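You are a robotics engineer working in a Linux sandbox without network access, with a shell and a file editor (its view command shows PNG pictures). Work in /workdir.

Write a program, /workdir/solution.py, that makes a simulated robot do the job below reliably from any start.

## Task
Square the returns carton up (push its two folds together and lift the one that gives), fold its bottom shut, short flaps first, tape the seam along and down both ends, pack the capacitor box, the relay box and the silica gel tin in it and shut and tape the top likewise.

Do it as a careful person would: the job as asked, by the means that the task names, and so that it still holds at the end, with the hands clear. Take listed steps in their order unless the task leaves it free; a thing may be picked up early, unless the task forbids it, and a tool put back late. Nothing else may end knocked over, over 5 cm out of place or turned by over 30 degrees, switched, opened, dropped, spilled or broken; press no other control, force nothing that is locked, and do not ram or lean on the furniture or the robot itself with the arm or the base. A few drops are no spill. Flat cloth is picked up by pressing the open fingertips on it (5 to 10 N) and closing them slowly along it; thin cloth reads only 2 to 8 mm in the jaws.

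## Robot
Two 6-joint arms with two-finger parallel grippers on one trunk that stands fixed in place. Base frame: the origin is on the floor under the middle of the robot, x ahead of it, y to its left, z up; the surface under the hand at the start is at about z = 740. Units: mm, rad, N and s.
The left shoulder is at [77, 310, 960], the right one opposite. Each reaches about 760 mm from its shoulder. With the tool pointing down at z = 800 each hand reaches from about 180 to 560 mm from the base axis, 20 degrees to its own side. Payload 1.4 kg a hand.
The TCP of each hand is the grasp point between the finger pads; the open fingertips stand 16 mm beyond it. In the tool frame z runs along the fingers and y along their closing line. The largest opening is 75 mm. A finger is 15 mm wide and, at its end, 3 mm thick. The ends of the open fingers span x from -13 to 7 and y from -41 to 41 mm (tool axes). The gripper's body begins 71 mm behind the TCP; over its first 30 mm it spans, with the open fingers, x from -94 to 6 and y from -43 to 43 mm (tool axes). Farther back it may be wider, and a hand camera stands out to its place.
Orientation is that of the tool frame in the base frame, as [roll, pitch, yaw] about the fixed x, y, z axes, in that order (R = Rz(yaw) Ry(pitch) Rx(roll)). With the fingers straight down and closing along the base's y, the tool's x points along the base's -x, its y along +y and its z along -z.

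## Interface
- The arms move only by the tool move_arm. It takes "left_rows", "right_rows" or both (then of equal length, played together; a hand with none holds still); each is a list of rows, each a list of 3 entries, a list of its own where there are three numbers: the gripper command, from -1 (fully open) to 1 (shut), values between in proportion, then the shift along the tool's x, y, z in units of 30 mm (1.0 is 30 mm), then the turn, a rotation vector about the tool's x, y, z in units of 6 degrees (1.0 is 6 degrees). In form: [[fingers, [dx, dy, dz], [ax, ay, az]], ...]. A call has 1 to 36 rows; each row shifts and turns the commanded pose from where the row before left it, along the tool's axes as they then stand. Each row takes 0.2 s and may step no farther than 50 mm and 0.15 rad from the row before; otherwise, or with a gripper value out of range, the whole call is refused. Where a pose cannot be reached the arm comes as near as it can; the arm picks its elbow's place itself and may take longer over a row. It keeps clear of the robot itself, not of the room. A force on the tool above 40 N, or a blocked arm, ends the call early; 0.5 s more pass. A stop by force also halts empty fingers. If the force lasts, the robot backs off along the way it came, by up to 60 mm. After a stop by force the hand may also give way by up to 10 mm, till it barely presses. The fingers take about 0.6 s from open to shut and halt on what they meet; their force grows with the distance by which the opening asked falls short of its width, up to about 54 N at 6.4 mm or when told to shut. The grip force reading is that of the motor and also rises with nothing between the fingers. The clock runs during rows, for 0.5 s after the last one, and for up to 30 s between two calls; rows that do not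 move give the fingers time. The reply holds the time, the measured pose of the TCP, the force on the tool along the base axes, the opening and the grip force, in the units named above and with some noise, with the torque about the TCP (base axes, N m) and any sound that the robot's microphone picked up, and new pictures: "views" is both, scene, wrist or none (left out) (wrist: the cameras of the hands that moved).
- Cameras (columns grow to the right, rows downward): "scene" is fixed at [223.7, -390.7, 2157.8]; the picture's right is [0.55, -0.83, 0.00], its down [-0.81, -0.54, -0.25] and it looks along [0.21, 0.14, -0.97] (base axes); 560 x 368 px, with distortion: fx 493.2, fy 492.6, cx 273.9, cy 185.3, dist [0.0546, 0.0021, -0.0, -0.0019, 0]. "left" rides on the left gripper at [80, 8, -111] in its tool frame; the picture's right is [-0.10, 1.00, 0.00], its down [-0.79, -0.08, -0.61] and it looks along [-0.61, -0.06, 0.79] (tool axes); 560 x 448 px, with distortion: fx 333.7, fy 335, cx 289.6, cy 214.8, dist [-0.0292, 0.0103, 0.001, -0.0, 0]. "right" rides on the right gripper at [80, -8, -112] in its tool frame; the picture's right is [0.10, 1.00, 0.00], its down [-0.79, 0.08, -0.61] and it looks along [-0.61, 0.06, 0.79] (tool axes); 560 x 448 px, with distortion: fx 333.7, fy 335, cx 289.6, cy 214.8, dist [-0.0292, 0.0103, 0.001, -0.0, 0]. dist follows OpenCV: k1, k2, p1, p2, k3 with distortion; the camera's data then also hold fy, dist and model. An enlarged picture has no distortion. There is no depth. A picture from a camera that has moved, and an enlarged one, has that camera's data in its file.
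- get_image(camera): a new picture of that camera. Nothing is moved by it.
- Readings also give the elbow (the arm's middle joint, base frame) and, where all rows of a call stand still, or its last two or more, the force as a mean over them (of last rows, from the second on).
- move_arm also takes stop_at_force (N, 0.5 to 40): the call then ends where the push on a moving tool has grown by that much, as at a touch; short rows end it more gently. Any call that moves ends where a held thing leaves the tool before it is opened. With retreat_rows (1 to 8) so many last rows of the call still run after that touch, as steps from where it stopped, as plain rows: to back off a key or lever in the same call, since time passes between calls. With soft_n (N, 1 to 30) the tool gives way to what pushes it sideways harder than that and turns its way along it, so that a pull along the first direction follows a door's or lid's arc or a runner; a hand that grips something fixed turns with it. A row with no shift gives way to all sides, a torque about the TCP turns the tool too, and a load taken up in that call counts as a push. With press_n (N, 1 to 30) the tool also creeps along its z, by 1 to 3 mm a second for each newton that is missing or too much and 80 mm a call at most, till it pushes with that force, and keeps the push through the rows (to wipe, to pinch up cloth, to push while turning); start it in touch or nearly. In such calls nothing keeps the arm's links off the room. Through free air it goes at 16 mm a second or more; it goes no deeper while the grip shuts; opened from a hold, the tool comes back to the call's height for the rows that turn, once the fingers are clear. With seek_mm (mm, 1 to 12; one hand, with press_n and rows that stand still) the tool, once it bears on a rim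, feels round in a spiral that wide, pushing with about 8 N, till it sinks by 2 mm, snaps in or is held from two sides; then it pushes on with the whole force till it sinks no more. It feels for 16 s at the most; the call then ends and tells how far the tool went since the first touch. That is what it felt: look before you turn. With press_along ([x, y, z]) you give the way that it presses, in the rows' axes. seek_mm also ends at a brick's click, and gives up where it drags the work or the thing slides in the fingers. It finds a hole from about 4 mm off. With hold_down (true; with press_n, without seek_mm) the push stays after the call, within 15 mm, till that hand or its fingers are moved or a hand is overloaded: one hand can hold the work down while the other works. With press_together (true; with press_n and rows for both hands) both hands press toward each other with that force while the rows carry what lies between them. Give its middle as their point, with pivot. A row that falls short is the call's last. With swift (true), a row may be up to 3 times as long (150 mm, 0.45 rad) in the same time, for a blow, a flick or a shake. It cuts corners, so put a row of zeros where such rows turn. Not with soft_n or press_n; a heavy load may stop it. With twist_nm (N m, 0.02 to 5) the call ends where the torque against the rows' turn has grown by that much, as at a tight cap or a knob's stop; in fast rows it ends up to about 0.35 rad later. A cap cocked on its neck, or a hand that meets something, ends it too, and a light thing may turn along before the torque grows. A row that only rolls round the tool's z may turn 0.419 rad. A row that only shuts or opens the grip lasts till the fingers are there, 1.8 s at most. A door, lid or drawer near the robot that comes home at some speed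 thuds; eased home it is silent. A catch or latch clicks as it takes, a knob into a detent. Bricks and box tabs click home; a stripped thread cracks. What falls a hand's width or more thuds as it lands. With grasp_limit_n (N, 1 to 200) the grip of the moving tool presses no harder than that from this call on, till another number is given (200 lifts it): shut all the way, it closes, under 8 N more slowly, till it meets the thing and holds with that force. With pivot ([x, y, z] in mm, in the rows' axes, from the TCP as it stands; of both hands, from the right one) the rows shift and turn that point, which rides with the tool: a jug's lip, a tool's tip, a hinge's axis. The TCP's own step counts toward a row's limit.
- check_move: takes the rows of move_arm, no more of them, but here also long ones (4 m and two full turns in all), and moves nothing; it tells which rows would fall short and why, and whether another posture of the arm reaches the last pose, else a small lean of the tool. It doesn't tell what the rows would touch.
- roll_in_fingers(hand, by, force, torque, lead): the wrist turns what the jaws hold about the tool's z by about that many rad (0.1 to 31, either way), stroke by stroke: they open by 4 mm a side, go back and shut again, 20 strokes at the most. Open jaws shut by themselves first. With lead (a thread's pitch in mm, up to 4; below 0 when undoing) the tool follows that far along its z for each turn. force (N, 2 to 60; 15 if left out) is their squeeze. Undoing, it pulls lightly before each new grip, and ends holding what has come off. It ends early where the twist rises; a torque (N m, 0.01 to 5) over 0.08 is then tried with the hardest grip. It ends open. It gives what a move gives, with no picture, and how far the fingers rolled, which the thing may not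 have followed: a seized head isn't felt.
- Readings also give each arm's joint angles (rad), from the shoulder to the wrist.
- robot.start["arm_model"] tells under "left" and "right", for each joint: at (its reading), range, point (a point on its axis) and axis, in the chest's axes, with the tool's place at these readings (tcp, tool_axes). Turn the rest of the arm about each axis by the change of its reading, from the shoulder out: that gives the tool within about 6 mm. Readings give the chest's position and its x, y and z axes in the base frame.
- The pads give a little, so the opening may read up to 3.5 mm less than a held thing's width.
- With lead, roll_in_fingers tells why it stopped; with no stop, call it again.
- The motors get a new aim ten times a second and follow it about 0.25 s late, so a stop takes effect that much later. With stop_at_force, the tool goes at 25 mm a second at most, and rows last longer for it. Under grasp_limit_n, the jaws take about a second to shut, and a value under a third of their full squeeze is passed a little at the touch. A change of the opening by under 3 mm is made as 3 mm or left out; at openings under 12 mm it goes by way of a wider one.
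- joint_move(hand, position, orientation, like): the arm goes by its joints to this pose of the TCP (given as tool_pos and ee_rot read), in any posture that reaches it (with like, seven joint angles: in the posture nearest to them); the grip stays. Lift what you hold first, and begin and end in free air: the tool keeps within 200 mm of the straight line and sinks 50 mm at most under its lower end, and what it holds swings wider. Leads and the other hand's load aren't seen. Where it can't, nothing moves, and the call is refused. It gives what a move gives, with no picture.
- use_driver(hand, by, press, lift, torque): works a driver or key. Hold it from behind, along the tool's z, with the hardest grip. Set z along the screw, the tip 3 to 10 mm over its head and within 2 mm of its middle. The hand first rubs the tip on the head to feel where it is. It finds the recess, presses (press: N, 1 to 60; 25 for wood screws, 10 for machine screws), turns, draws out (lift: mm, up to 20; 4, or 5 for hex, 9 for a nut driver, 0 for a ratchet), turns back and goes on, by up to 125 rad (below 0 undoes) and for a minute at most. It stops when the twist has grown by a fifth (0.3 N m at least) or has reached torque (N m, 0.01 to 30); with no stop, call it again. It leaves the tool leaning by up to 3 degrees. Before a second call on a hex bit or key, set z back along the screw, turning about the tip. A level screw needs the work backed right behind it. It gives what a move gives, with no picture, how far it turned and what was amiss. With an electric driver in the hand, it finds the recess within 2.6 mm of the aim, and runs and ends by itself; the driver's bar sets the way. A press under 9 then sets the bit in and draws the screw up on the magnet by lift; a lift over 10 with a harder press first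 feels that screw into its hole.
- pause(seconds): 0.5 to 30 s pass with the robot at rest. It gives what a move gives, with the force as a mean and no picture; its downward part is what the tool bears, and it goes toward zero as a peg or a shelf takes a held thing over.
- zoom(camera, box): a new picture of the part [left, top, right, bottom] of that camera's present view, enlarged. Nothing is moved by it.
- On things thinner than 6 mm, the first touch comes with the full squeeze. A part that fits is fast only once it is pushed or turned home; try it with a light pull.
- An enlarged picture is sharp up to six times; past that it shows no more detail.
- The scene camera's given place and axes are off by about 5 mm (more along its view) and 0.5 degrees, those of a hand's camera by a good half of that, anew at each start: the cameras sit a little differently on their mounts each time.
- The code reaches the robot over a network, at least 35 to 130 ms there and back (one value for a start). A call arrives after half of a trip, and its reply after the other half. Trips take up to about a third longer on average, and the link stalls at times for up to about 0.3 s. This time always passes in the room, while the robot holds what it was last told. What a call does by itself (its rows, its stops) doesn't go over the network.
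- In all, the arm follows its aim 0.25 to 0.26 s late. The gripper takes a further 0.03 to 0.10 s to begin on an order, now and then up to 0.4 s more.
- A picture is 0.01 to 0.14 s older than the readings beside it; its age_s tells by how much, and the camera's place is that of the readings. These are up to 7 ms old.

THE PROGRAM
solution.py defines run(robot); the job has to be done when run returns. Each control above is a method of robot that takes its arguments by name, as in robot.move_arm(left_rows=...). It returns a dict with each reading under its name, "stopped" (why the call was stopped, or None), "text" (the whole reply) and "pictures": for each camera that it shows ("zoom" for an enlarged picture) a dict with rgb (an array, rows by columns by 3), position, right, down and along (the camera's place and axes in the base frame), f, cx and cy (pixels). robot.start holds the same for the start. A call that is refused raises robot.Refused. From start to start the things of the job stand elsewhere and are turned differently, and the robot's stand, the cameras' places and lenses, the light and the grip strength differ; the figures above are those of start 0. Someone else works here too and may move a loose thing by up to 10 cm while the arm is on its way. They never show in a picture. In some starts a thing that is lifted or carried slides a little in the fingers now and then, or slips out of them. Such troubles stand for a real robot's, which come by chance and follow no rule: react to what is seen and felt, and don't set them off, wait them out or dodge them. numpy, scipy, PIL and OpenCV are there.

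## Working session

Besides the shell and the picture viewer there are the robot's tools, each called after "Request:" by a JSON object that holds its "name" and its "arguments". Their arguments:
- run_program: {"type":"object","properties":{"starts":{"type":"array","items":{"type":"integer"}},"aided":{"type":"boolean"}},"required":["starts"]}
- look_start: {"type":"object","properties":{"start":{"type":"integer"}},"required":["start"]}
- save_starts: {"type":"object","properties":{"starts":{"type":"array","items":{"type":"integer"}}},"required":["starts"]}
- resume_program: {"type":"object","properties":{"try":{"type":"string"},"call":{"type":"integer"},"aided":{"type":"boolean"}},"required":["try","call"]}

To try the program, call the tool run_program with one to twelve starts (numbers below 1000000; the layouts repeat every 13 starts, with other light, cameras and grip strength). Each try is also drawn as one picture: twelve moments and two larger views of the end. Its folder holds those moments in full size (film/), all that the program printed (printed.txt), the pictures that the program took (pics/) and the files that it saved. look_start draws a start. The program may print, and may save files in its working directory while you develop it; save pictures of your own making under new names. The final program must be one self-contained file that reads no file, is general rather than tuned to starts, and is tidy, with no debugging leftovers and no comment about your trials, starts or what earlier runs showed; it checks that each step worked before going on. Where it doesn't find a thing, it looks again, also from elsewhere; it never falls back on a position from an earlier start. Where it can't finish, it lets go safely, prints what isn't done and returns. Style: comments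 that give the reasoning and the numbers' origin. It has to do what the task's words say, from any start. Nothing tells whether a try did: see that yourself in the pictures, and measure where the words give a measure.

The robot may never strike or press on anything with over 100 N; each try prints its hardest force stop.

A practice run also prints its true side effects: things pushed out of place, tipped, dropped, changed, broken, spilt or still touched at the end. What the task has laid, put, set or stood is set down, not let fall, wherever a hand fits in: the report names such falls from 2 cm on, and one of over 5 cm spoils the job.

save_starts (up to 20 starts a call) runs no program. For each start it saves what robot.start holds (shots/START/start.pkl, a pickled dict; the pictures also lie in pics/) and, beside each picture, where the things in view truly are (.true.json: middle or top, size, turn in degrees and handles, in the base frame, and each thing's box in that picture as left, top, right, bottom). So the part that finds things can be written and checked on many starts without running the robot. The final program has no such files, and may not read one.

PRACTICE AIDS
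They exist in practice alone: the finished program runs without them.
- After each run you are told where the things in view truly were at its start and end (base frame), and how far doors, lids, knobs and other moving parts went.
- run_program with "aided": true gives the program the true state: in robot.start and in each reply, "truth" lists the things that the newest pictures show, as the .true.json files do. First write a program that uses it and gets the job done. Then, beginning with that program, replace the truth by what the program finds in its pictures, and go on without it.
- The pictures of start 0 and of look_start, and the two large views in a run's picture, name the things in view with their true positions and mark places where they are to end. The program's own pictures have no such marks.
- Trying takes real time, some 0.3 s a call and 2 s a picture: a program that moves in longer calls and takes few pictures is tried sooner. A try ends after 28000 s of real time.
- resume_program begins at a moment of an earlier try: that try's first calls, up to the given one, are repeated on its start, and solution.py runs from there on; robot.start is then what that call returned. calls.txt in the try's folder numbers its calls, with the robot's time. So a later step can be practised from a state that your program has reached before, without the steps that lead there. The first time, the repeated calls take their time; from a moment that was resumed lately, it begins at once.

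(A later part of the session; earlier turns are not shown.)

Request:
{"name": "run_program", "arguments": {"starts": [52,53,54,55,56,57,59,60,61,62,63,64], "aided": true}}

```text
start 52: the program ran to its end; ended at 306 s after 162 calls; force stops 0; side effects: none; picture: runs/079_start52/film.png
truly, at the start (base frame, mm): capacitor box middle [608.0, 157.0, 769.0], turned 88.0 degrees; returns carton inside top [480.0, -129.0, 828.0], turned -115.0 degrees; relay box middle [476.0, 171.0, 766.0], turned -70.0 degrees; silica gel tin middle [333.0, 102.0, 767.0], turned -41.0 degrees; returns carton back bottom flap middle [364.0, -262.0, 752.0], turned to 0.0 degrees (shut 90.0, open 0.0); returns carton back wall middle [449.0, -302.0, 752.0], turned to 178.0 degrees (shut 90.0, open 0.0); returns carton front bottom flap middle [435.0, -108.0, 742.0], turned to 0.0 degrees (shut 90.0, open 0.0); returns carton left bottom flap middle [453.0, -78.0, 749.0], turned to 0.0 degrees (shut 90.0, open 0.0); returns carton left wall middle [535.0, -116.0, 749.0], turned to 2.0 degrees (shut 90.0, open 0.0); returns carton back top flap middle [534.0, -341.0, 752.0], turned to 0.0 degrees (shut 90.0, open 0.0); returns carton front top flap middle [605.0, -187.0, 742.0], turned to 0.0 degrees (shut 90.0, open 0.0); returns carton left top flap middle [617.0, -154.0, 749.0], turned to 0.0 degrees (shut 90.0, open 0.0); returns board middle [474.0, 170.0, 744.0], turned -70.0 degrees
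truly, at the end (base frame, mm): capacitor box middle [608.0, 157.0, 769.0], turned 88.0 degrees; relay box middle [476.0, 171.0, 766.0], turned -70.0 degrees; silica gel tin middle [333.0, 102.0, 767.0], turned -41.0 degrees; returns carton right bottom flap middle [247.0, -293.0, 820.0], turned to 1.3 degrees (shut 90.0, open 0.0); returns board middle [474.0, 170.0, 744.0], turned -70.0 degrees; returns carton left wall middle [307.0, -42.0, 821.0], turned to 64.3 degrees (shut 90.0, open 0.0); returns carton back bottom flap middle [233.0, -210.0, 899.0], turned to 0.2 degrees (shut 90.0, open 0.0); returns carton left top flap middle [396.0, -32.0, 821.0], turned to 1.3 degrees (shut 90.0, open 0.0); returns carton right wall middle [336.0, -283.0, 820.0], turned to 64.3 degrees (shut 90.0, open 0.0); returns carton left bottom flap middle [218.0, -53.0, 821.0], turned to 0.3 degrees (shut 90.0, open 0.0); returns carton back wall middle [326.0, -199.0, 899.0], turned to 115.7 degrees (shut 90.0, open 0.0); returns carton right top flap middle [425.0, -272.0, 819.0], turned to -0.1 degrees (shut 90.0, open 0.0); red tape gun middle [473.0, -597.0, 769.0], turned -4.0 degrees; returns carton back top flap middle [419.0, -188.0, 899.0], turned to -0.1 degrees (shut 90.0, open 0.0); returns carton front top flap middle [410.0, -115.0, 742.0], turned to 0.6 degrees (shut 90.0, open 0.0)
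truly, parts that move: returns carton back bottom flap turns from 90 (shut) to 0 (open) degrees: 0 at the start, 0 to 0.2 on the way, 0.2 at the end; returns carton back wall turns from 90 (shut) to 0 (open) degrees: 178 at the start, 60.9 to 178 on the way, 115.7 at the end; returns carton front bottom flap turns from 90 (shut) to 0 (open) degrees: 0 at the start, 0 to 0.1 on the way, 0 at the end; returns carton left bottom flap turns from 90 (shut) to 0 (open) degrees: 0 at the start, 0 to 0.4 on the way, 0.3 at the end; returns carton left wall turns from 90 (shut) to 0 (open) degrees: 2 at the start, 2 to 119.1 on the way, 64.3 at the end; returns carton back top flap turns from 90 (shut) to 0 (open) degrees: 0 at the start, -0.4 to 0.5 on the way, -0.1 at the end; returns carton front top flap turns from 90 (shut) to 0 (open) degrees: 0 at the start, 0 to 0.6 on the way, 0.6 at the end; returns carton left top flap turns from 90 (shut) to 0 (open) degrees: 0 at the start, 0 to 2.1 on the way, 1.3 at the end

start 53: the program ran to its end; ended at 475 s after 284 calls; force stops 3, the hardest at 45 N; side effects: none; picture: runs/079_start53/film.png
truly, at the start (base frame, mm): returns carton middle [414.0, -127.0, 742.0], turned -115.0 degrees; capacitor box middle [470.0, 149.0, 769.0], turned 34.0 degrees; returns carton inside top [374.0, -108.0, 828.0], turned -115.0 degrees; relay box middle [350.0, 190.0, 766.0], turned -103.0 degrees; silica gel tin middle [309.0, 97.0, 768.0], turned 163.0 degrees; returns carton front bottom flap middle [330.0, -87.0, 742.0], turned to 0.0 degrees (shut 90.0, open 0.0); returns carton back bottom flap middle [257.0, -240.0, 752.0], turned to 0.0 degrees (shut 90.0, open 0.0); returns carton left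 bottom flap middle [348.0, -57.0, 749.0], turned to 0.0 degrees (shut 90.0, open 0.0); returns carton back wall middle [341.0, -281.0, 752.0], turned to 178.0 degrees (shut 90.0, open 0.0); returns carton left wall middle [429.0, -95.0, 749.0], turned to 2.0 degrees (shut 90.0, open 0.0); returns carton front top flap middle [499.0, -168.0, 742.0], turned to 0.0 degrees (shut 90.0, open 0.0); returns carton back top flap middle [426.0, -321.0, 752.0], turned to 0.0 degrees (shut 90.0, open 0.0); returns carton left top flap middle [511.0, -134.0, 749.0], turned to 0.0 degrees (shut 90.0, open 0.0); returns board middle [348.0, 191.0, 744.0], turned -103.0 degrees
truly, at the end (base frame, mm): returns carton middle [497.0, -298.0, 743.0], turned 87.0 degrees; capacitor box middle [499.0, 131.0, 767.0], turned 0.0 degrees; returns carton inside top [541.0, -299.0, 830.0], turned 87.0 degrees; relay box middle [361.0, 188.0, 766.0], turned -94.0 degrees; silica gel tin middle [313.0, 96.0, 767.0], turned 156.0 degrees; returns carton left top flap middle [405.0, -328.0, 751.0], turned to 0.1 degrees (shut 90.0, open 0.0); returns carton front top flap middle [403.0, -293.0, 744.0], turned to 0.3 degrees (shut 90.0, open 0.0); returns carton left wall middle [495.0, -333.0, 751.0], turned to 2.0 degrees (shut 90.0, open 0.0); returns carton back top flap middle [412.0, -123.0, 751.0], turned to 0.2 degrees (shut 90.0, open 0.0); returns board middle [353.0, 197.0, 744.0], turned -100.0 degrees; returns carton right top flap middle [417.0, -89.0, 744.0], turned to 0.2 degrees (shut 90.0, open 0.0); red tape gun middle [379.0, -546.0, 769.0], turned -14.0 degrees; returns carton back wall middle [505.0, -128.0, 751.0], turned to 178.0 degrees (shut 90.0, open 0.0); returns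 carton left bottom flap middle [585.0, -338.0, 751.0], turned to -0.2 degrees (shut 90.0, open 0.0); returns carton front bottom flap middle [590.0, -303.0, 744.0], turned to 0.5 degrees (shut 90.0, open 0.0); returns carton right wall middle [507.0, -93.0, 744.0], turned to 2.0 degrees (shut 90.0, open 0.0)
truly, parts that move: returns carton front bottom flap turns from 90 (shut) to 0 (open) degrees: 0 at the start, -5.3 to 0.7 on the way, 0.5 at the end; returns carton back bottom flap turns from 90 (shut) to 0 (open) degrees: 0 at the start, -1.6 to 9.5 on the way, -0.6 at the end; returns carton left bottom flap turns from 90 (shut) to 0 (open) degrees: 0 at the start, -0.3 to 4.4 on the way, -0.2 at the end; returns carton back wall turns from 90 (shut) to 0 (open) degrees: 178 at the start, 175.2 to 178 on the way, 178 at the end; returns carton left wall turns from 90 (shut) to 0 (open) degrees: 2 at the start, 2 to 4.8 on the way, 2 at the end; returns carton front top flap turns from 90 (shut) to 0 (open) degrees: 0 at the start, -3.9 to 4.8 on the way, 0.3 at the end; returns carton back top flap turns from 90 (shut) to 0 (open) degrees: 0 at the start, -1.8 to 4.6 on the way, 0.2 at the end; returns carton left top flap turns from 90 (shut) to 0 (open) degrees: 0 at the start, -4.2 to 4 on the way, 0.1 at the end

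start 54: the program ran to its end; ended at 437 s after 212 calls; force stops 4, the hardest at 51 N; side effects: none; picture: runs/079_start54/film.png
truly, at the start (base frame, mm): returns carton middle [487.0, -145.0, 742.0], turned -102.0 degrees; capacitor box middle [422.0, 82.0, 767.0], turned -87.0 degrees; returns carton inside top [443.0, -137.0, 828.0], turned -102.0 degrees; relay box middle [549.0, 168.0, 766.0], turned -68.0 degrees; silica gel tin middle [411.0, 208.0, 770.0], turned -26.0 degrees; returns carton back bottom flap middle [361.0, -293.0, 752.0], turned to 0.0 degrees (shut 90.0, open 0.0); returns carton front bottom flap middle [395.0, -127.0, 742.0], turned to 0.0 degrees (shut 90.0, open 0.0); returns carton left bottom flap middle [406.0, -93.0, 749.0], turned to 0.0 degrees (shut 90.0, open 0.0); returns carton back wall middle [453.0, -312.0, 752.0], turned to 178.0 degrees (shut 90.0, open 0.0); returns carton left wall middle [494.0, -111.0, 749.0], turned to 2.0 degrees (shut 90.0, open 0.0); returns carton back top flap middle [545.0, -331.0, 752.0], turned to 0.0 degrees (shut 90.0, open 0.0); returns carton front top flap middle [579.0, -164.0, 742.0], turned to 0.0 degrees (shut 90.0, open 0.0); returns carton left top flap middle [582.0, -129.0, 749.0], turned to 0.0 degrees (shut 90.0, open 0.0); returns board middle [547.0, 168.0, 744.0], turned -68.0 degrees
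truly, at the end (base frame, mm): returns carton middle [384.0, -92.0, 742.0], turned -71.0 degrees; capacitor box middle [409.0, 108.0, 766.0], turned -82.0 degrees; relay box middle [547.0, 176.0, 766.0], turned -71.0 degrees; silica gel tin middle [409.0, 224.0, 770.0], turned -27.0 degrees; returns carton back bottom flap middle [330.0, -222.0, 879.0], turned to 0.2 degrees (shut 90.0, open 0.0); returns carton right bottom flap middle [356.0, -286.0, 809.0], turned to -0.1 degrees (shut 90.0, open 0.0); returns carton back wall middle [418.0, -192.0, 879.0], turned to 128.5 degrees (shut 90.0, open 0.0); returns carton right wall middle [441.0, -257.0, 809.0], turned to 51.5 degrees (shut 90.0, open 0.0); returns carton left top flap middle [446.0, 2.0, 811.0], turned to 0.4 degrees (shut 90.0, open 0.0); returns carton back top flap middle [507.0, -161.0, 878.0], turned to 0.5 degrees (shut 90.0, open 0.0); returns carton right top flap middle [526.0, -227.0, 809.0], turned to -0.1 degrees (shut 90.0, open 0.0); returns carton left wall middle [361.0, -27.0, 811.0], turned to 51.5 degrees (shut 90.0, open 0.0); returns board middle [545.0, 176.0, 744.0], turned -71.0 degrees; returns carton front bottom flap middle [295.0, -123.0, 742.0], turned to -0.0 degrees (shut 90.0, open 0.0); returns carton left bottom flap middle [276.0, -57.0, 811.0], turned to 0.3 degrees (shut 90.0, open 0.0); red tape gun middle [518.0, -605.0, 769.0], turned 21.0 degrees
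truly, parts that move: returns carton back bottom flap turns from 90 (shut) to 0 (open) degrees: 0 at the start, 0 to 0.2 on the way, 0.2 at the end; returns carton front bottom flap turns from 90 (shut) to 0 (open) degrees: 0 at the start, -0.5 to 0.1 on the way, -0 at the end; returns carton left bottom flap turns from 90 (shut) to 0 (open) degrees: 0 at the start, 0 to 0.8 on the way, 0.3 at the end; returns carton back wall turns from 90 (shut) to 0 (open) degrees: 178 at the start, 64.1 to 178 on the way, 128.5 at the end; returns carton left wall turns from 90 (shut) to 0 (open) degrees: 2 at the start, 2 to 115.9 on the way, 51.5 at the end; returns carton back top flap turns from 90 (shut) to 0 (open) degrees: 0 at the start, 0 to 0.6 on the way, 0.5 at the end; returns carton front top flap turns from 90 (shut) to 0 (open) degrees: 0 at the start, 0 to 1 on the way, 0.6 at the end; returns carton left top flap turns from 90 (shut) to 0 (open) degrees: 0 at the start, 0 to 0.8 on the way, 0.4 at the end

start 55: the program ran to its end; ended at 295 s after 132 calls; force stops 0; side effects: none; picture: runs/079_start55/film.png
truly, at the start (base frame, mm): returns carton middle [476.0, -154.0, 742.0], turned -54.0 degrees; capacitor box middle [585.0, 170.0, 769.0], turned 16.0 degrees; returns carton inside top [440.0, -180.0, 828.0], turned -54.0 degrees; relay box middle [505.0, 101.0, 766.0], turned -76.0 degrees; silica gel tin middle [374.0, 95.0, 771.0], turned 38.0 degrees; returns carton left bottom flap middle [383.0, -178.0, 749.0], turned to 0.0 degrees (shut 90.0, open 0.0); returns carton front bottom flap middle [400.0, -209.0, 742.0], turned to 0.0 degrees (shut 90.0, open 0.0); returns carton left wall middle [456.0, -126.0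, 749.0], turned to 2.0 degrees (shut 90.0, open 0.0); returns carton left top flap middle [529.0, -73.0, 749.0], turned to 0.0 degrees (shut 90.0, open 0.0); returns carton front top flap middle [552.0, -99.0, 742.0], turned to 0.0 degrees (shut 90.0, open 0.0); returns carton back bottom flap middle [500.0, -347.0, 752.0], turned to 0.0 degrees (shut 90.0, open 0.0); returns carton back wall middle [576.0, -292.0, 752.0], turned to 178.0 degrees (shut 90.0, open 0.0); returns board middle [503.0, 101.0, 744.0], turned -76.0 degrees; returns carton back top flap middle [652.0, -237.0, 752.0], turned to 0.0 degrees (shut 90.0, open 0.0)
truly, at the end (base frame, mm): capacitor box middle [585.0, 170.0, 769.0], turned 16.0 degrees; relay box middle [505.0, 101.0, 766.0], turned -76.0 degrees; silica gel tin middle [374.0, 95.0, 771.0], turned 38.0 degrees; returns carton back bottom flap middle [343.0, -244.0, 901.0], turned to 0.4 degrees (shut 90.0, open 0.0); returns carton right bottom flap middle [379.0, -323.0, 820.0], turned to -0.1 degrees (shut 90.0, open 0.0); returns carton back wall middle [431.0, -209.0, 901.0], turned to 113.8 degrees (shut 90.0, open 0.0); returns carton right wall middle [463.0, -291.0, 821.0], turned to 66.2 degrees (shut 90.0, open 0.0); returns carton back top flap middle [518.0, -175.0, 901.0], turned to 0.4 degrees (shut 90.0, open 0.0); returns carton right top flap middle [546.0, -258.0, 821.0], turned to -0.1 degrees (shut 90.0, open 0.0); returns carton front bottom flap middle [319.0, -179.0, 742.0], turned to 0.1 degrees (shut 90.0, open 0.0); returns carton left bottom flap middle [290.0, -97.0, 823.0], turned to 0.3 degrees (shut 90.0, open 0.0); returns carton left top flap middle [458.0, -31.0, 823.0], turned to 0.3 degrees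 (shut 90.0, open 0.0); returns board middle [503.0, 101.0, 744.0], turned -76.0 degrees; returns carton left wall middle [374.0, -64.0, 823.0], turned to 66.2 degrees (shut 90.0, open 0.0); red tape gun middle [492.0, -661.0, 769.0], turned -10.0 degrees; returns carton front top flap middle [493.0, -111.0, 743.0], turned to 0.2 degrees (shut 90.0, open 0.0)
truly, parts that move: returns carton left bottom flap turns from 90 (shut) to 0 (open) degrees: 0 at the start, 0 to 0.4 on the way, 0.3 at the end; returns carton front bottom flap turns from 90 (shut) to 0 (open) degrees: 0 at the start, 0 to 0.1 on the way, 0.1 at the end; returns carton left wall turns from 90 (shut) to 0 (open) degrees: 2 at the start, 2 to 125.8 on the way, 66.2 at the end; returns carton left top flap turns from 90 (shut) to 0 (open) degrees: 0 at the start, 0 to 0.3 on the way, 0.3 at the end; returns carton front top flap turns from 90 (shut) to 0 (open) degrees: 0 at the start, 0 to 0.2 on the way, 0.2 at the end; returns carton back bottom flap turns from 90 (shut) to 0 (open) degrees: 0 at the start, 0 to 0.4 on the way, 0.4 at the end; returns carton back wall turns from 90 (shut) to 0 (open) degrees: 178 at the start, 54.2 to 178 on the way, 113.8 at the end; returns carton back top flap turns from 90 (shut) to 0 (open) degrees: 0 at the start, 0 to 0.5 on the way, 0.4 at the end

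start 56: the program ran to its end; ended at 316 s after 171 calls; force stops 0; side effects: none; picture: runs/079_start56/film.png
truly, at the start (base frame, mm): returns carton middle [429.0, -274.0, 742.0], turned -98.0 degrees; capacitor box middle [499.0, -38.0, 769.0], turned -115.0 degrees; returns carton inside top [385.0, -268.0, 828.0], turned -98.0 degrees; relay box middle [448.0, 64.0, 766.0], turned -110.0 degrees; silica gel tin middle [293.0, 137.0, 763.0], turned 147.0 degrees; returns carton left bottom flap middle [345.0, -227.0, 749.0], turned to 0.0 degrees (shut 90.0, open 0.0); returns carton front bottom flap middle [336.0, -261.0, 742.0], turned to 0.0 degrees (shut 90.0, open 0.0); returns carton left wall middle [434.0, -239.0, 749.0], turned to 2.0 degrees (shut 90.0, open 0.0); returns carton back bottom flap middle [312.0, -429.0, 752.0], turned to 0.0 degrees (shut 90.0, open 0.0); returns carton back wall middle [405.0, -442.0, 752.0], turned to 178.0 degrees (shut 90.0, open 0.0); returns carton left top flap middle [523.0, -252.0, 749.0], turned to 0.0 degrees (shut 90.0, open 0.0); returns carton front top flap middle [522.0, -288.0, 742.0], turned to 0.0 degrees (shut 90.0, open 0.0); returns carton back top flap middle [498.0, -456.0, 752.0], turned to 0.0 degrees (shut 90.0, open 0.0); returns board middle [446.0, 65.0, 744.0], turned -110.0 degrees
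truly, at the end (base frame, mm): returns carton middle [368.0, -232.0, 742.0], turned -86.0 degrees; capacitor box middle [501.0, -37.0, 769.0], turned -114.0 degrees; relay box middle [448.0, 64.0, 766.0], turned -110.0 degrees; silica gel tin middle [293.0, 137.0, 763.0], turned 147.0 degrees; returns carton left top flap middle [452.0, -137.0, 823.0], turned to 1.4 degrees (shut 90.0, open 0.0); returns carton left wall middle [362.0, -142.0, 823.0], turned to 68.2 degrees (shut 90.0, open 0.0); returns carton left bottom flap middle [272.0, -148.0, 823.0], turned to 0.3 degrees (shut 90.0, open 0.0); returns board middle [446.0, 65.0, 744.0], turned -110.0 degrees; returns carton back top flap middle [465.0, -289.0, 903.0], turned to 0.8 degrees (shut 90.0, open 0.0); returns carton front top flap middle [461.0, -226.0, 742.0], turned to 0.5 degrees (shut 90.0, open 0.0); returns carton right bottom flap middle [288.0, -390.0, 822.0], turned to 0.1 degrees (shut 90.0, open 0.0); returns carton back wall middle [372.0, -295.0, 903.0], turned to 111.8 degrees (shut 90.0, open 0.0); returns carton back bottom flap middle [278.0, -301.0, 903.0], turned to 0.3 degrees (shut 90.0, open 0.0); returns carton right wall middle [378.0, -385.0, 822.0], turned to 68.2 degrees (shut 90.0, open 0.0); returns carton front bottom flap middle [274.0, -238.0, 742.0], turned to 0.6 degrees (shut 90.0, open 0.0); returns carton right top flap middle [467.0, -379.0, 822.0], turned to -0.1 degrees (shut 90.0, open 0.0)
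truly, parts that move: returns carton left bottom flap turns from 90 (shut) to 0 (open) degrees: 0 at the start, 0 to 0.4 on the way, 0.3 at the end; returns carton front bottom flap turns from 90 (shut) to 0 (open) degrees: 0 at the start, 0 to 1.2 on the way, 0.6 at the end; returns carton left wall turns from 90 (shut) to 0 (open) degrees: 2 at the start, 2 to 128.5 on the way, 68.2 at the end; returns carton back bottom flap turns from 90 (shut) to 0 (open) degrees: 0 at the start, 0 to 0.3 on the way, 0.3 at the end; returns carton back wall turns from 90 (shut) to 0 (open) degrees: 178 at the start, 51.5 to 178 on the way, 111.8 at the end; returns carton left top flap turns from 90 (shut) to 0 (open) degrees: 0 at the start, 0 to 1.5 on the way, 1.4 at the end; returns carton front top flap turns from 90 (shut) to 0 (open) degrees: 0 at the start, 0 to 0.9 on the way, 0.5 at the end; returns carton back top flap turns from 90 (shut) to 0 (open) degrees: 0 at the start, 0 to 0.8 on the way, 0.8 at the end

start 57: the program ran to its end; ended at 734 s after 347 calls; force stops 0; side effects: none; picture: runs/079_start57/film.png
truly, at the start (base frame, mm): returns carton middle [468.0, -130.0, 742.0], turned -85.0 degrees; capacitor box middle [630.0, 83.0, 769.0], turned -83.0 degrees; returns carton inside top [424.0, -133.0, 828.0], turned -85.0 degrees; relay box middle [538.0, 147.0, 766.0], turned -92.0 degrees; silica gel tin middle [425.0, 216.0, 771.0], turned 142.0 degrees; returns carton front bottom flap middle [375.0, -137.0, 742.0], turned to 0.0 degrees (shut 90.0, open 0.0); returns carton left bottom flap middle [376.0, -102.0, 749.0], turned to 0.0 degrees (shut 90.0, open 0.0); returns carton back bottom flap middle [389.0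, -306.0, 752.0], turned to 0.0 degrees (shut 90.0, open 0.0); returns carton left wall middle [466.0, -95.0, 749.0], turned to 2.0 degrees (shut 90.0, open 0.0); returns carton back wall middle [482.0, -299.0, 752.0], turned to 178.0 degrees (shut 90.0, open 0.0); returns carton left top flap middle [555.0, -87.0, 749.0], turned to 0.0 degrees (shut 90.0, open 0.0); returns carton front top flap middle [562.0, -122.0, 742.0], turned to 0.0 degrees (shut 90.0, open 0.0); returns carton back top flap middle [576.0, -291.0, 752.0], turned to 0.0 degrees (shut 90.0, open 0.0); returns board middle [536.0, 147.0, 744.0], turned -92.0 degrees
truly, at the end (base frame, mm): returns carton middle [382.0, -232.0, 876.0], turned -50.0 degrees; capacitor box middle [630.0, 83.0, 769.0], turned -83.0 degrees; returns carton inside top [449.0, -177.0, 921.0], turned -50.0 degrees; relay box middle [538.0, 147.0, 766.0], turned -92.0 degrees; silica gel tin middle [425.0, 216.0, 771.0], turned 142.0 degrees; red tape gun middle [428.0, -534.0, 769.0], turned 49.0 degrees; returns carton front bottom flap middle [388.0, -227.0, 970.0], turned to 9.6 degrees (shut 90.0, open 0.0); returns carton right bottom flap middle [503.0, -239.0, 924.0], turned to 88.8 degrees (shut 90.0, open 0.0); returns carton front top flap middle [382.0, -232.0, 783.0], turned to -0.2 degrees (shut 90.0, open 0.0); returns carton right top flap middle [529.0, -273.0, 787.0], turned to 0.0 degrees (shut 90.0, open 0.0); returns carton left wall middle [374.0, -85.0, 876.0], turned to 87.8 degrees (shut 90.0, open 0.0); returns board middle [536.0, 147.0, 744.0], turned -92.0 degrees; returns carton left bottom flap middle [400.0, -119.0, 925.0], turned to 87.8 degrees (shut 90.0, open 0.0); returns carton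 back bottom flap middle [497.0, -146.0, 958.0], turned to 45.2 degrees (shut 90.0, open 0.0); returns carton left top flap middle [369.0, -79.0, 787.0], turned to -10.4 degrees (shut 90.0, open 0.0); returns carton back wall middle [520.0, -126.0, 876.0], turned to 92.2 degrees (shut 90.0, open 0.0)
truly, parts that move: returns carton front bottom flap turns from 90 (shut) to 0 (open) degrees: 0 at the start, -2.7 to 50 on the way, 9.6 at the end; returns carton left bottom flap turns from 90 (shut) to 0 (open) degrees: 0 at the start, -15.3 to 129.2 on the way, 87.8 at the end; returns carton back bottom flap turns from 90 (shut) to 0 (open) degrees: 0 at the start, -0.3 to 79.8 on the way, 45.2 at the end; returns carton left wall turns from 90 (shut) to 0 (open) degrees: 2 at the start, 2 to 128.4 on the way, 87.8 at the end; returns carton back wall turns from 90 (shut) to 0 (open) degrees: 178 at the start, 51.6 to 178 on the way, 92.2 at the end; returns carton left top flap turns from 90 (shut) to 0 (open) degrees: 0 at the start, -23.9 to 0 on the way, -10.4 at the end; returns carton front top flap turns from 90 (shut) to 0 (open) degrees: 0 at the start, -8.9 to 2.2 on the way, -0.2 at the end; returns carton back top flap turns from 90 (shut) to 0 (open) degrees: 0 at the start, -0.2 to 13.2 on the way, 1.2 at the end

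start 59: the program ran to its end; ended at 263 s after 137 calls; force stops 0; side effects: none; picture: runs/079_start59/film.png
truly, at the start (base frame, mm): returns carton middle [315.0, -110.0, 742.0], turned -92.0 degrees; capacitor box middle [507.0, 168.0, 769.0], turned -67.0 degrees; returns carton inside top [271.0, -108.0, 828.0], turned -92.0 degrees; relay box middle [387.0, 141.0, 766.0], turned -81.0 degrees; silica gel tin middle [274.0, 119.0, 771.0], turned 143.0 degrees; returns board middle [385.0, 141.0, 744.0], turned -81.0 degrees; returns carton left wall middle [317.0, -74.0, 749.0], turned to 2.0 degrees (shut 90.0, open 0.0); returns carton left bottom flap middle [227.0, -71.0, 749.0], turned to 0.0 degrees (shut 90.0, open 0.0); returns carton front bottom flap middle [222.0, -106.0, 742.0], turned to 0.0 degrees (shut 90.0, open 0.0); returns carton left top flap middle [406.0, -78.0, 749.0], turned to 0.0 degrees (shut 90.0, open 0.0); returns carton front top flap middle [409.0, -113.0, 742.0], turned to 0.0 degrees (shut 90.0, open 0.0); returns carton back wall middle [309.0, -279.0, 752.0], turned to 178.0 degrees (shut 90.0, open 0.0); returns carton back bottom flap middle [215.0, -276.0, 752.0], turned to 0.0 degrees (shut 90.0, open 0.0); returns carton back top flap middle [403.0, -283.0, 752.0], turned to 0.0 degrees (shut 90.0, open 0.0)
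truly, at the end (base frame, mm): returns carton middle [416.0, -136.0, 742.0], turned -87.0 degrees; capacitor box middle [507.0, 168.0, 769.0], turned -67.0 degrees; relay box middle [387.0, 141.0, 766.0], turned -81.0 degrees; silica gel tin middle [274.0, 119.0, 771.0], turned 143.0 degrees; returns carton back bottom flap middle [327.0, -224.0, 894.0], turned to 0.1 degrees (shut 90.0, open 0.0); returns carton right bottom flap middle [335.0, -303.0, 817.0], turned to 0.1 degrees (shut 90.0, open 0.0); returns carton back wall middle [420.0, -218.0, 894.0], turned to 119.2 degrees (shut 90.0, open 0.0); returns carton right wall middle [425.0, -299.0, 817.0], turned to 60.8 degrees (shut 90.0, open 0.0); returns carton back top flap middle [514.0, -213.0, 894.0], turned to 0.5 degrees (shut 90.0, open 0.0); returns carton right top flap middle [515.0, -294.0, 817.0], turned to -0.1 degrees (shut 90.0, open 0.0); returns board middle [385.0, 141.0, 744.0], turned -81.0 degrees; red tape gun middle [361.0, -605.0, 769.0], turned -8.0 degrees; returns carton left wall middle [411.0, -56.0, 819.0], turned to 60.8 degrees (shut 90.0, open 0.0); returns carton front bottom flap middle [322.0, -141.0, 742.0], turned to 0.0 degrees (shut 90.0, open 0.0); returns carton left bottom flap middle [321.0, -61.0, 819.0], turned to 0.3 degrees (shut 90.0, open 0.0); returns carton left top flap middle [501.0, -51.0, 818.0], turned to 1.3 degrees (shut 90.0, open 0.0)
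truly, parts that move: returns carton left wall turns from 90 (shut) to 0 (open) degrees: 2 at the start, 2 to 122.8 on the way, 60.8 at the end; returns carton left bottom flap turns from 90 (shut) to 0 (open) degrees: 0 at the start, 0 to 0.4 on the way, 0.3 at the end; returns carton front bottom flap turns from 90 (shut) to 0 (open) degrees: 0 at the start, 0 to 0 on the way, 0 at the end; returns carton left top flap turns from 90 (shut) to 0 (open) degrees: 0 at the start, 0 to 2.5 on the way, 1.3 at the end; returns carton front top flap turns from 90 (shut) to 0 (open) degrees: 0 at the start, 0 to 0.4 on the way, 0.3 at the end; returns carton back wall turns from 90 (shut) to 0 (open) degrees: 178 at the start, 57.2 to 178 on the way, 119.2 at the end; returns carton back bottom flap turns from 90 (shut) to 0 (open) degrees: 0 at the start, 0 to 0.1 on the way, 0.1 at the end; returns carton back top flap turns from 90 (shut) to 0 (open) degrees: 0 at the start, 0 to 0.5 on the way, 0.5 at the end

start 60: the program ran to its end; ended at 1317 s after 618 calls; force stops 0; side effects: none; picture: runs/079_start60/film.png
truly, at the start (base frame, mm): returns carton middle [435.0, -225.0, 742.0], turned -92.0 degrees; capacitor box middle [573.0, 7.0, 769.0], turned 3.0 degrees; returns carton inside top [390.0, -223.0, 828.0], turned -92.0 degrees; relay box middle [480.0, 104.0, 766.0], turned -108.0 degrees; silica gel tin middle [401.0, 76.0, 771.0], turned 65.0 degrees; returns carton left bottom flap middle [346.0, -186.0, 749.0], turned to 0.0 degrees (shut 90.0, open 0.0); returns carton front bottom flap middle [341.0, -221.0, 742.0], turned to 0.0 degrees (shut 90.0, open 0.0); returns carton left wall middle [436.0, -189.0, 749.0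], turned to 2.0 degrees (shut 90.0, open 0.0); returns carton back bottom flap middle [335.0, -391.0, 752.0], turned to 0.0 degrees (shut 90.0, open 0.0); returns carton back wall middle [428.0, -394.0, 752.0], turned to 178.0 degrees (shut 90.0, open 0.0); returns carton left top flap middle [526.0, -193.0, 749.0], turned to 0.0 degrees (shut 90.0, open 0.0); returns carton front top flap middle [528.0, -228.0, 742.0], turned to 0.0 degrees (shut 90.0, open 0.0); returns carton back top flap middle [522.0, -398.0, 752.0], turned to 0.0 degrees (shut 90.0, open 0.0); returns board middle [478.0, 105.0, 744.0], turned -108.0 degrees
truly, at the end (base frame, mm): returns carton middle [524.0, -132.0, 792.0], turned -48.0 degrees; returns carton left wall middle [378.0, -100.0, 792.0], turned to 89.3 degrees (shut 90.0, open 0.0); returns carton left top flap middle [407.0, -131.0, 839.0], turned to 89.9 degrees (shut 90.0, open 0.0); red tape gun middle [485.0, -647.0, 769.0], turned 10.0 degrees; returns carton left bottom flap middle [407.0, -131.0, 745.0], turned to 89.7 degrees (shut 90.0, open 0.0); returns board middle [478.0, 105.0, 744.0], turned -108.0 degrees; returns carton front top flap middle [491.0, -160.0, 843.0], turned to 89.9 degrees (shut 90.0, open 0.0); returns carton back top flap middle [428.0, -220.0, 843.0], turned to 90.2 degrees (shut 90.0, open 0.0); returns carton back wall middle [395.0, -249.0, 792.0], turned to 90.7 degrees (shut 90.0, open 0.0); returns carton front bottom flap middle [491.0, -160.0, 742.0], turned to 90.0 degrees (shut 90.0, open 0.0); returns carton back bottom flap middle [428.0, -220.0, 742.0], turned to 90.0 degrees (shut 90.0, open 0.0); returns carton right top flap middle [512.0, -249.0, 839.0], turned to 89.9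 degrees (shut 90.0, open 0.0); returns carton right wall middle [541.0, -281.0, 792.0], turned to 89.3 degrees (shut 90.0, open 0.0)
truly, parts that move: returns carton left bottom flap turns from 90 (shut) to 0 (open) degrees: 0 at the start, -18.4 to 128.2 on the way, 89.7 at the end; returns carton front bottom flap turns from 90 (shut) to 0 (open) degrees: 0 at the start, -1.8 to 90.3 on the way, 90 at the end; returns carton left wall turns from 90 (shut) to 0 (open) degrees: 2 at the start, 2 to 128 on the way, 89.3 at the end; returns carton back bottom flap turns from 90 (shut) to 0 (open) degrees: 0 at the start, 0 to 90 on the way, 90 at the end; returns carton back wall turns from 90 (shut) to 0 (open) degrees: 178 at the start, 52 to 178 on the way, 90.7 at the end; returns carton left top flap turns from 90 (shut) to 0 (open) degrees: 0 at the start, 0 to 116.2 on the way, 89.9 at the end; returns carton front top flap turns from 90 (shut) to 0 (open) degrees: 0 at the start, -5.9 to 89.9 on the way, 89.9 at the end; returns carton back top flap turns from 90 (shut) to 0 (open) degrees: 0 at the start, -2.1 to 90.3 on the way, 90.2 at the end

start 61: the program ran to its end; ended at 357 s after 202 calls; force stops 0; side effects: none; picture: runs/079_start61/film.png
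truly, at the start (base frame, mm): returns carton middle [453.0, -290.0, 742.0], turned -6.0 degrees; capacitor box middle [602.0, 11.0, 768.0], turned -33.0 degrees; returns carton inside top [448.0, -335.0, 828.0], turned -6.0 degrees; relay box middle [466.0, 74.0, 766.0], turned -95.0 degrees; silica gel tin middle [348.0, 63.0, 771.0], turned 110.0 degrees; returns carton left wall middle [418.0, -287.0, 749.0], turned to 2.0 degrees (shut 90.0, open 0.0); returns carton left top flap middle [427.0, -197.0, 749.0], turned to 0.0 degrees (shut 90.0, open 0.0); returns carton left bottom flap middle [409.0, -376.0, 749.0], turned to 0.0 degrees (shut 90.0, open 0.0); returns carton front top flap middle [462.0, -197.0, 742.0], turned to 0.0 degrees (shut 90.0, open 0.0); returns carton front bottom flap middle [444.0, -384.0, 742.0], turned to 0.0 degrees (shut 90.0, open 0.0); returns board middle [464.0, 74.0, 744.0], turned -95.0 degrees; returns carton back wall middle [622.0, -307.0, 752.0], turned to 178.0 degrees (shut 90.0, open 0.0); returns carton back top flap middle [631.0, -214.0, 752.0], turned to 0.0 degrees (shut 90.0, open 0.0); returns carton back bottom flap middle [613.0, -400.0, 752.0], turned to 0.0 degrees (shut 90.0, open 0.0)
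truly, at the end (base frame, mm): capacitor box middle [602.0, 11.0, 768.0], turned -33.0 degrees; relay box middle [466.0, 74.0, 766.0], turned -95.0 degrees; silica gel tin middle [348.0, 63.0, 771.0], turned 110.0 degrees; returns carton back top flap middle [427.0, -229.0, 888.0], turned to 0.2 degrees (shut 90.0, open 0.0); returns carton right top flap middle [424.0, -305.0, 814.0], turned to -0.0 degrees (shut 90.0, open 0.0); returns carton back wall middle [334.0, -229.0, 888.0], turned to 122.8 degrees (shut 90.0, open 0.0); returns carton back bottom flap middle [240.0, -230.0, 888.0], turned to 0.6 degrees (shut 90.0, open 0.0); returns carton front top flap middle [427.0, -137.0, 742.0], turned to 0.8 degrees (shut 90.0, open 0.0); returns carton left top flap middle [423.0, -62.0, 816.0], turned to 1.2 degrees (shut 90.0, open 0.0); returns board middle [464.0, 74.0, 744.0], turned -95.0 degrees; returns carton left wall middle [333.0, -62.0, 816.0], turned to 57.2 degrees (shut 90.0, open 0.0); red tape gun middle [504.0, -667.0, 769.0], turned 16.0 degrees; returns carton front bottom flap middle [239.0, -138.0, 742.0], turned to 0.1 degrees (shut 90.0, open 0.0); returns carton left bottom flap middle [243.0, -62.0, 816.0], turned to 0.0 degrees (shut 90.0, open 0.0)
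truly, parts that move: returns carton left wall turns from 90 (shut) to 0 (open) degrees: 2 at the start, 2 to 115.5 on the way, 57.2 at the end; returns carton left top flap turns from 90 (shut) to 0 (open) degrees: 0 at the start, 0 to 1.4 on the way, 1.2 at the end; returns carton left bottom flap turns from 90 (shut) to 0 (open) degrees: 0 at the start, 0 to 0 on the way, 0 at the end; returns carton front top flap turns from 90 (shut) to 0 (open) degrees: 0 at the start, 0 to 0.9 on the way, 0.8 at the end; returns carton front bottom flap turns from 90 (shut) to 0 (open) degrees: 0 at the start, 0 to 0.4 on the way, 0.1 at the end; returns carton back wall turns from 90 (shut) to 0 (open) degrees: 178 at the start, 64.5 to 178 on the way, 122.8 at the end; returns carton back top flap turns from 90 (shut) to 0 (open) degrees: 0 at the start, 0 to 0.2 on the way, 0.2 at the end; returns carton back bottom flap turns from 90 (shut) to 0 (open) degrees: 0 at the start, 0 to 0.6 on the way, 0.6 at the end

start 62: the program ran to its end; ended at 590 s after 316 calls; force stops 0; side effects: none; picture: runs/079_start62/film.png
truly, at the start (base frame, mm): returns carton middle [425.0, -95.0, 742.0], turned -68.0 degrees; capacitor box middle [579.0, 131.0, 769.0], turned 138.0 degrees; returns carton inside top [383.0, -112.0, 828.0], turned -68.0 degrees; relay box middle [448.0, 200.0, 766.0], turned -92.0 degrees; silica gel tin middle [369.0, 128.0, 771.0], turned -112.0 degrees; returns carton left bottom flap middle [328.0, -96.0, 749.0], turned to 0.0 degrees (shut 90.0, open 0.0); returns board middle [446.0, 200.0, 744.0], turned -92.0 degrees; returns carton front bottom flap middle [337.0, -130.0, 742.0], turned to 0.0 degrees (shut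 90.0, open 0.0); returns carton left wall middle [412.0, -63.0, 749.0], turned to 2.0 degrees (shut 90.0, open 0.0); returns carton back bottom flap middle [400.0, -288.0, 752.0], turned to 0.0 degrees (shut 90.0, open 0.0); returns carton left top flap middle [495.0, -30.0, 749.0], turned to 0.0 degrees (shut 90.0, open 0.0); returns carton back wall middle [487.0, -253.0, 752.0], turned to 178.0 degrees (shut 90.0, open 0.0); returns carton front top flap middle [512.0, -61.0, 742.0], turned to 0.0 degrees (shut 90.0, open 0.0); returns carton back top flap middle [574.0, -219.0, 752.0], turned to 0.0 degrees (shut 90.0, open 0.0)
truly, at the end (base frame, mm): returns carton middle [530.0, -182.0, 792.0], turned -86.0 degrees; capacitor box middle [579.0, 131.0, 769.0], turned 138.0 degrees; returns carton inside top [443.0, -188.0, 748.0], turned -86.0 degrees; relay box middle [448.0, 200.0, 766.0], turned -92.0 degrees; silica gel tin middle [369.0, 128.0, 771.0], turned -112.0 degrees; returns board middle [446.0, 200.0, 744.0], turned -92.0 degrees; red tape gun middle [438.0, -527.0, 769.0], turned 47.0 degrees; returns carton right top flap middle [453.0, -309.0, 883.0], turned to -0.0 degrees (shut 90.0, open 0.0); returns carton left wall middle [435.0, -66.0, 793.0], turned to 90.2 degrees (shut 90.0, open 0.0); returns carton left top flap middle [435.0, -67.0, 883.0], turned to 1.1 degrees (shut 90.0, open 0.0); returns carton right wall middle [452.0, -309.0, 793.0], turned to 90.2 degrees (shut 90.0, open 0.0); returns carton left bottom flap middle [437.0, -109.0, 746.0], turned to 89.9 degrees (shut 90.0, open 0.0); returns carton back top flap middle [358.0, -193.0, 887.0], turned to 1.2 degrees (shut 90.0, open 0.0); returns carton right bottom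 flap middle [449.0, -266.0, 746.0], turned to 89.9 degrees (shut 90.0, open 0.0); returns carton front top flap middle [531.0, -182.0, 886.0], turned to -0.5 degrees (shut 90.0, open 0.0); returns carton back wall middle [357.0, -194.0, 793.0], turned to 89.8 degrees (shut 90.0, open 0.0)
truly, parts that move: returns carton left bottom flap turns from 90 (shut) to 0 (open) degrees: 0 at the start, -18.8 to 123.4 on the way, 89.9 at the end; returns carton front bottom flap turns from 90 (shut) to 0 (open) degrees: 0 at the start, -3.5 to 90.3 on the way, 90.1 at the end; returns carton left wall turns from 90 (shut) to 0 (open) degrees: 2 at the start, 2 to 125.2 on the way, 90.2 at the end; returns carton back bottom flap turns from 90 (shut) to 0 (open) degrees: 0 at the start, -1.5 to 89.8 on the way, 89.7 at the end; returns carton left top flap turns from 90 (shut) to 0 (open) degrees: 0 at the start, 0 to 2.9 on the way, 1.1 at the end; returns carton back wall turns from 90 (shut) to 0 (open) degrees: 178 at the start, 54.8 to 178 on the way, 89.8 at the end; returns carton front top flap turns from 90 (shut) to 0 (open) degrees: 0 at the start, -6.2 to 5.5 on the way, -0.5 at the end; returns carton back top flap turns from 90 (shut) to 0 (open) degrees: 0 at the start, 0 to 3.3 on the way, 1.2 at the end

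start 63: the program ran to its end; ended at 276 s after 127 calls; force stops 0; side effects: none; picture: runs/079_start63/film.png
truly, at the start (base frame, mm): returns carton middle [520.0, -140.0, 742.0], turned -90.0 degrees; capacitor box middle [646.0, 77.0, 769.0], turned -45.0 degrees; returns carton inside top [475.0, -140.0, 828.0], turned -90.0 degrees; relay box middle [532.0, 140.0, 766.0], turned -90.0 degrees; silica gel tin middle [417.0, 123.0, 771.0], turned 75.0 degrees; returns carton front bottom flap middle [426.0, -140.0, 742.0], turned to 0.0 degrees (shut 90.0, open 0.0); returns carton left bottom flap middle [430.0, -105.0, 749.0], turned to 0.0 degrees (shut 90.0, open 0.0); returns carton back bottom flap middle [426.0, -310.0, 752.0], turned to 0.0 degrees (shut 90.0, open 0.0); returns carton left wall middle [520.0, -105.0, 749.0], turned to 2.0 degrees (shut 90.0, open 0.0); returns carton back wall middle [520.0, -310.0, 752.0], turned to 178.0 degrees (shut 90.0, open 0.0); returns carton left top flap middle [610.0, -105.0, 749.0], turned to 0.0 degrees (shut 90.0, open 0.0); returns carton front top flap middle [614.0, -140.0, 742.0], turned to 0.0 degrees (shut 90.0, open 0.0); returns carton back top flap middle [614.0, -310.0, 752.0], turned to 0.0 degrees (shut 90.0, open 0.0)
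truly, at the end (base frame, mm): returns carton middle [382.0, -145.0, 742.0], turned -83.0 degrees; capacitor box middle [646.0, 77.0, 769.0], turned -45.0 degrees; relay box middle [532.0, 140.0, 766.0], turned -90.0 degrees; silica gel tin middle [417.0, 123.0, 771.0], turned 75.0 degrees; returns carton right top flap middle [491.0, -288.0, 821.0], turned to -0.1 degrees (shut 90.0, open 0.0); returns carton right wall middle [402.0, -300.0, 821.0], turned to 66.3 degrees (shut 90.0, open 0.0); returns carton back top flap middle [484.0, -201.0, 901.0], turned to 0.5 degrees (shut 90.0, open 0.0); returns carton back wall middle [391.0, -213.0, 901.0], turned to 113.7 degrees (shut 90.0, open 0.0); returns carton right bottom flap middle [313.0, -311.0, 821.0], turned to -0.1 degrees (shut 90.0, open 0.0); returns carton back bottom flap middle [298.0, -225.0, 901.0], turned to 0.5 degrees (shut 90.0, open 0.0); red tape gun middle [540.0, -580.0, 769.0], turned 0.0 degrees; returns carton front top flap middle [475.0, -133.0, 742.0], turned to 0.1 degrees (shut 90.0, open 0.0); returns carton left top flap middle [460.0, -48.0, 822.0], turned to 1.3 degrees (shut 90.0, open 0.0); returns carton left wall middle [371.0, -58.0, 822.0], turned to 66.3 degrees (shut 90.0, open 0.0); returns board middle [530.0, 140.0, 744.0], turned -90.0 degrees; returns carton front bottom flap middle [289.0, -157.0, 742.0], turned to -0.0 degrees (shut 90.0, open 0.0)
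truly, parts that move: returns carton front bottom flap turns from 90 (shut) to 0 (open) degrees: 0 at the start, 0 to 0 on the way, -0 at the end; returns carton left bottom flap turns from 90 (shut) to 0 (open) degrees: 0 at the start, 0 to 0.4 on the way, 0.3 at the end; returns carton back bottom flap turns from 90 (shut) to 0 (open) degrees: 0 at the start, 0 to 0.5 on the way, 0.5 at the end; returns carton left wall turns from 90 (shut) to 0 (open) degrees: 2 at the start, 2 to 122.2 on the way, 66.3 at the end; returns carton back wall turns from 90 (shut) to 0 (open) degrees: 178 at the start, 57.8 to 178 on the way, 113.7 at the end; returns carton left top flap turns from 90 (shut) to 0 (open) degrees: 0 at the start, 0 to 1.3 on the way, 1.3 at the end; returns carton front top flap turns from 90 (shut) to 0 (open) degrees: 0 at the start, 0 to 0.1 on the way, 0.1 at the end; returns carton back top flap turns from 90 (shut) to 0 (open) degrees: 0 at the start, 0 to 0.5 on the way, 0.5 at the end

start 64: the program ran to its end; ended at 280 s after 139 calls; force stops 0; side effects: none; picture: runs/079_start64/film.png
truly, at the start (base frame, mm): capacitor box middle [714.0, 235.0, 765.0], turned -141.0 degrees; returns carton inside top [435.0, -142.0, 828.0], turned -91.0 degrees; relay box middle [562.0, 145.0, 766.0], turned -66.0 degrees; silica gel tin middle [528.0, 26.0, 768.0], turned 131.0 degrees; returns carton front bottom flap middle [386.0, -141.0, 742.0], turned to 0.0 degrees (shut 90.0, open 0.0); returns carton back bottom flap middle [384.0, -311.0, 752.0], turned to 0.0 degrees (shut 90.0, open 0.0); returns carton left bottom flap middle [390.0, -106.0, 749.0], turned to 0.0 degrees (shut 90.0, open 0.0); returns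 carton back wall middle [478.0, -312.0, 752.0], turned to 178.0 degrees (shut 90.0, open 0.0); returns carton left wall middle [480.0, -107.0, 749.0], turned to 2.0 degrees (shut 90.0, open 0.0); returns carton front top flap middle [573.0, -143.0, 742.0], turned to 0.0 degrees (shut 90.0, open 0.0); returns carton back top flap middle [571.0, -313.0, 752.0], turned to 0.0 degrees (shut 90.0, open 0.0); returns carton left top flap middle [570.0, -108.0, 749.0], turned to 0.0 degrees (shut 90.0, open 0.0)
truly, at the end (base frame, mm): returns carton middle [406.0, -93.0, 742.0], turned -101.0 degrees; capacitor box middle [714.0, 235.0, 765.0], turned -141.0 degrees; relay box middle [610.0, 169.0, 766.0], turned -67.0 degrees; silica gel tin middle [532.0, 37.0, 770.0], turned 141.0 degrees; returns carton right top flap middle [467.0, -258.0, 823.0], turned to -0.0 degrees (shut 90.0, open 0.0); returns carton right wall middle [379.0, -241.0, 823.0], turned to 70.3 degrees (shut 90.0, open 0.0); returns carton back top flap middle [488.0, -167.0, 905.0], turned to 0.2 degrees (shut 90.0, open 0.0); returns carton back wall middle [396.0, -150.0, 906.0], turned to 109.7 degrees (shut 90.0, open 0.0); returns carton right bottom flap middle [290.0, -225.0, 823.0], turned to -0.0 degrees (shut 90.0, open 0.0); returns carton back bottom flap middle [304.0, -132.0, 905.0], turned to 0.2 degrees (shut 90.0, open 0.0); returns carton left bottom flap middle [335.0, 15.0, 824.0], turned to 0.0 degrees (shut 90.0, open 0.0); red tape gun middle [537.0, -572.0, 769.0], turned -4.0 degrees; returns carton front top flap middle [499.0, -111.0, 742.0], turned to 0.3 degrees (shut 90.0, open 0.0); returns carton left wall middle [423.0, -2.0, 824.0], turned to 70.3 degrees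 (shut 90.0, open 0.0); returns carton left top flap middle [512.0, -19.0, 824.0], turned to 0.5 degrees (shut 90.0, open 0.0); returns carton front bottom flap middle [314.0, -76.0, 742.0], turned to 0.0 degrees (shut 90.0, open 0.0)
truly, parts that move: returns carton front bottom flap turns from 90 (shut) to 0 (open) degrees: 0 at the start, 0 to 0.2 on the way, 0 at the end; returns carton back bottom flap turns from 90 (shut) to 0 (open) degrees: 0 at the start, 0 to 0.2 on the way, 0.2 at the end; returns carton left bottom flap turns from 90 (shut) to 0 (open) degrees: 0 at the start, 0 to 0 on the way, 0 at the end; returns carton back wall turns from 90 (shut) to 0 (open) degrees: 178 at the start, 56.9 to 178 on the way, 109.7 at the end; returns carton left wall turns from 90 (shut) to 0 (open) degrees: 2 at the start, 2 to 123.1 on the way, 70.3 at the end; returns carton front top flap turns from 90 (shut) to 0 (open) degrees: 0 at the start, 0 to 0.6 on the way, 0.3 at the end; returns carton back top flap turns from 90 (shut) to 0 (open) degrees: 0 at the start, 0 to 0.2 on the way, 0.2 at the end; returns carton left top flap turns from 90 (shut) to 0 (open) degrees: 0 at the start, 0 to 0.5 on the way, 0.5 at the end
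```

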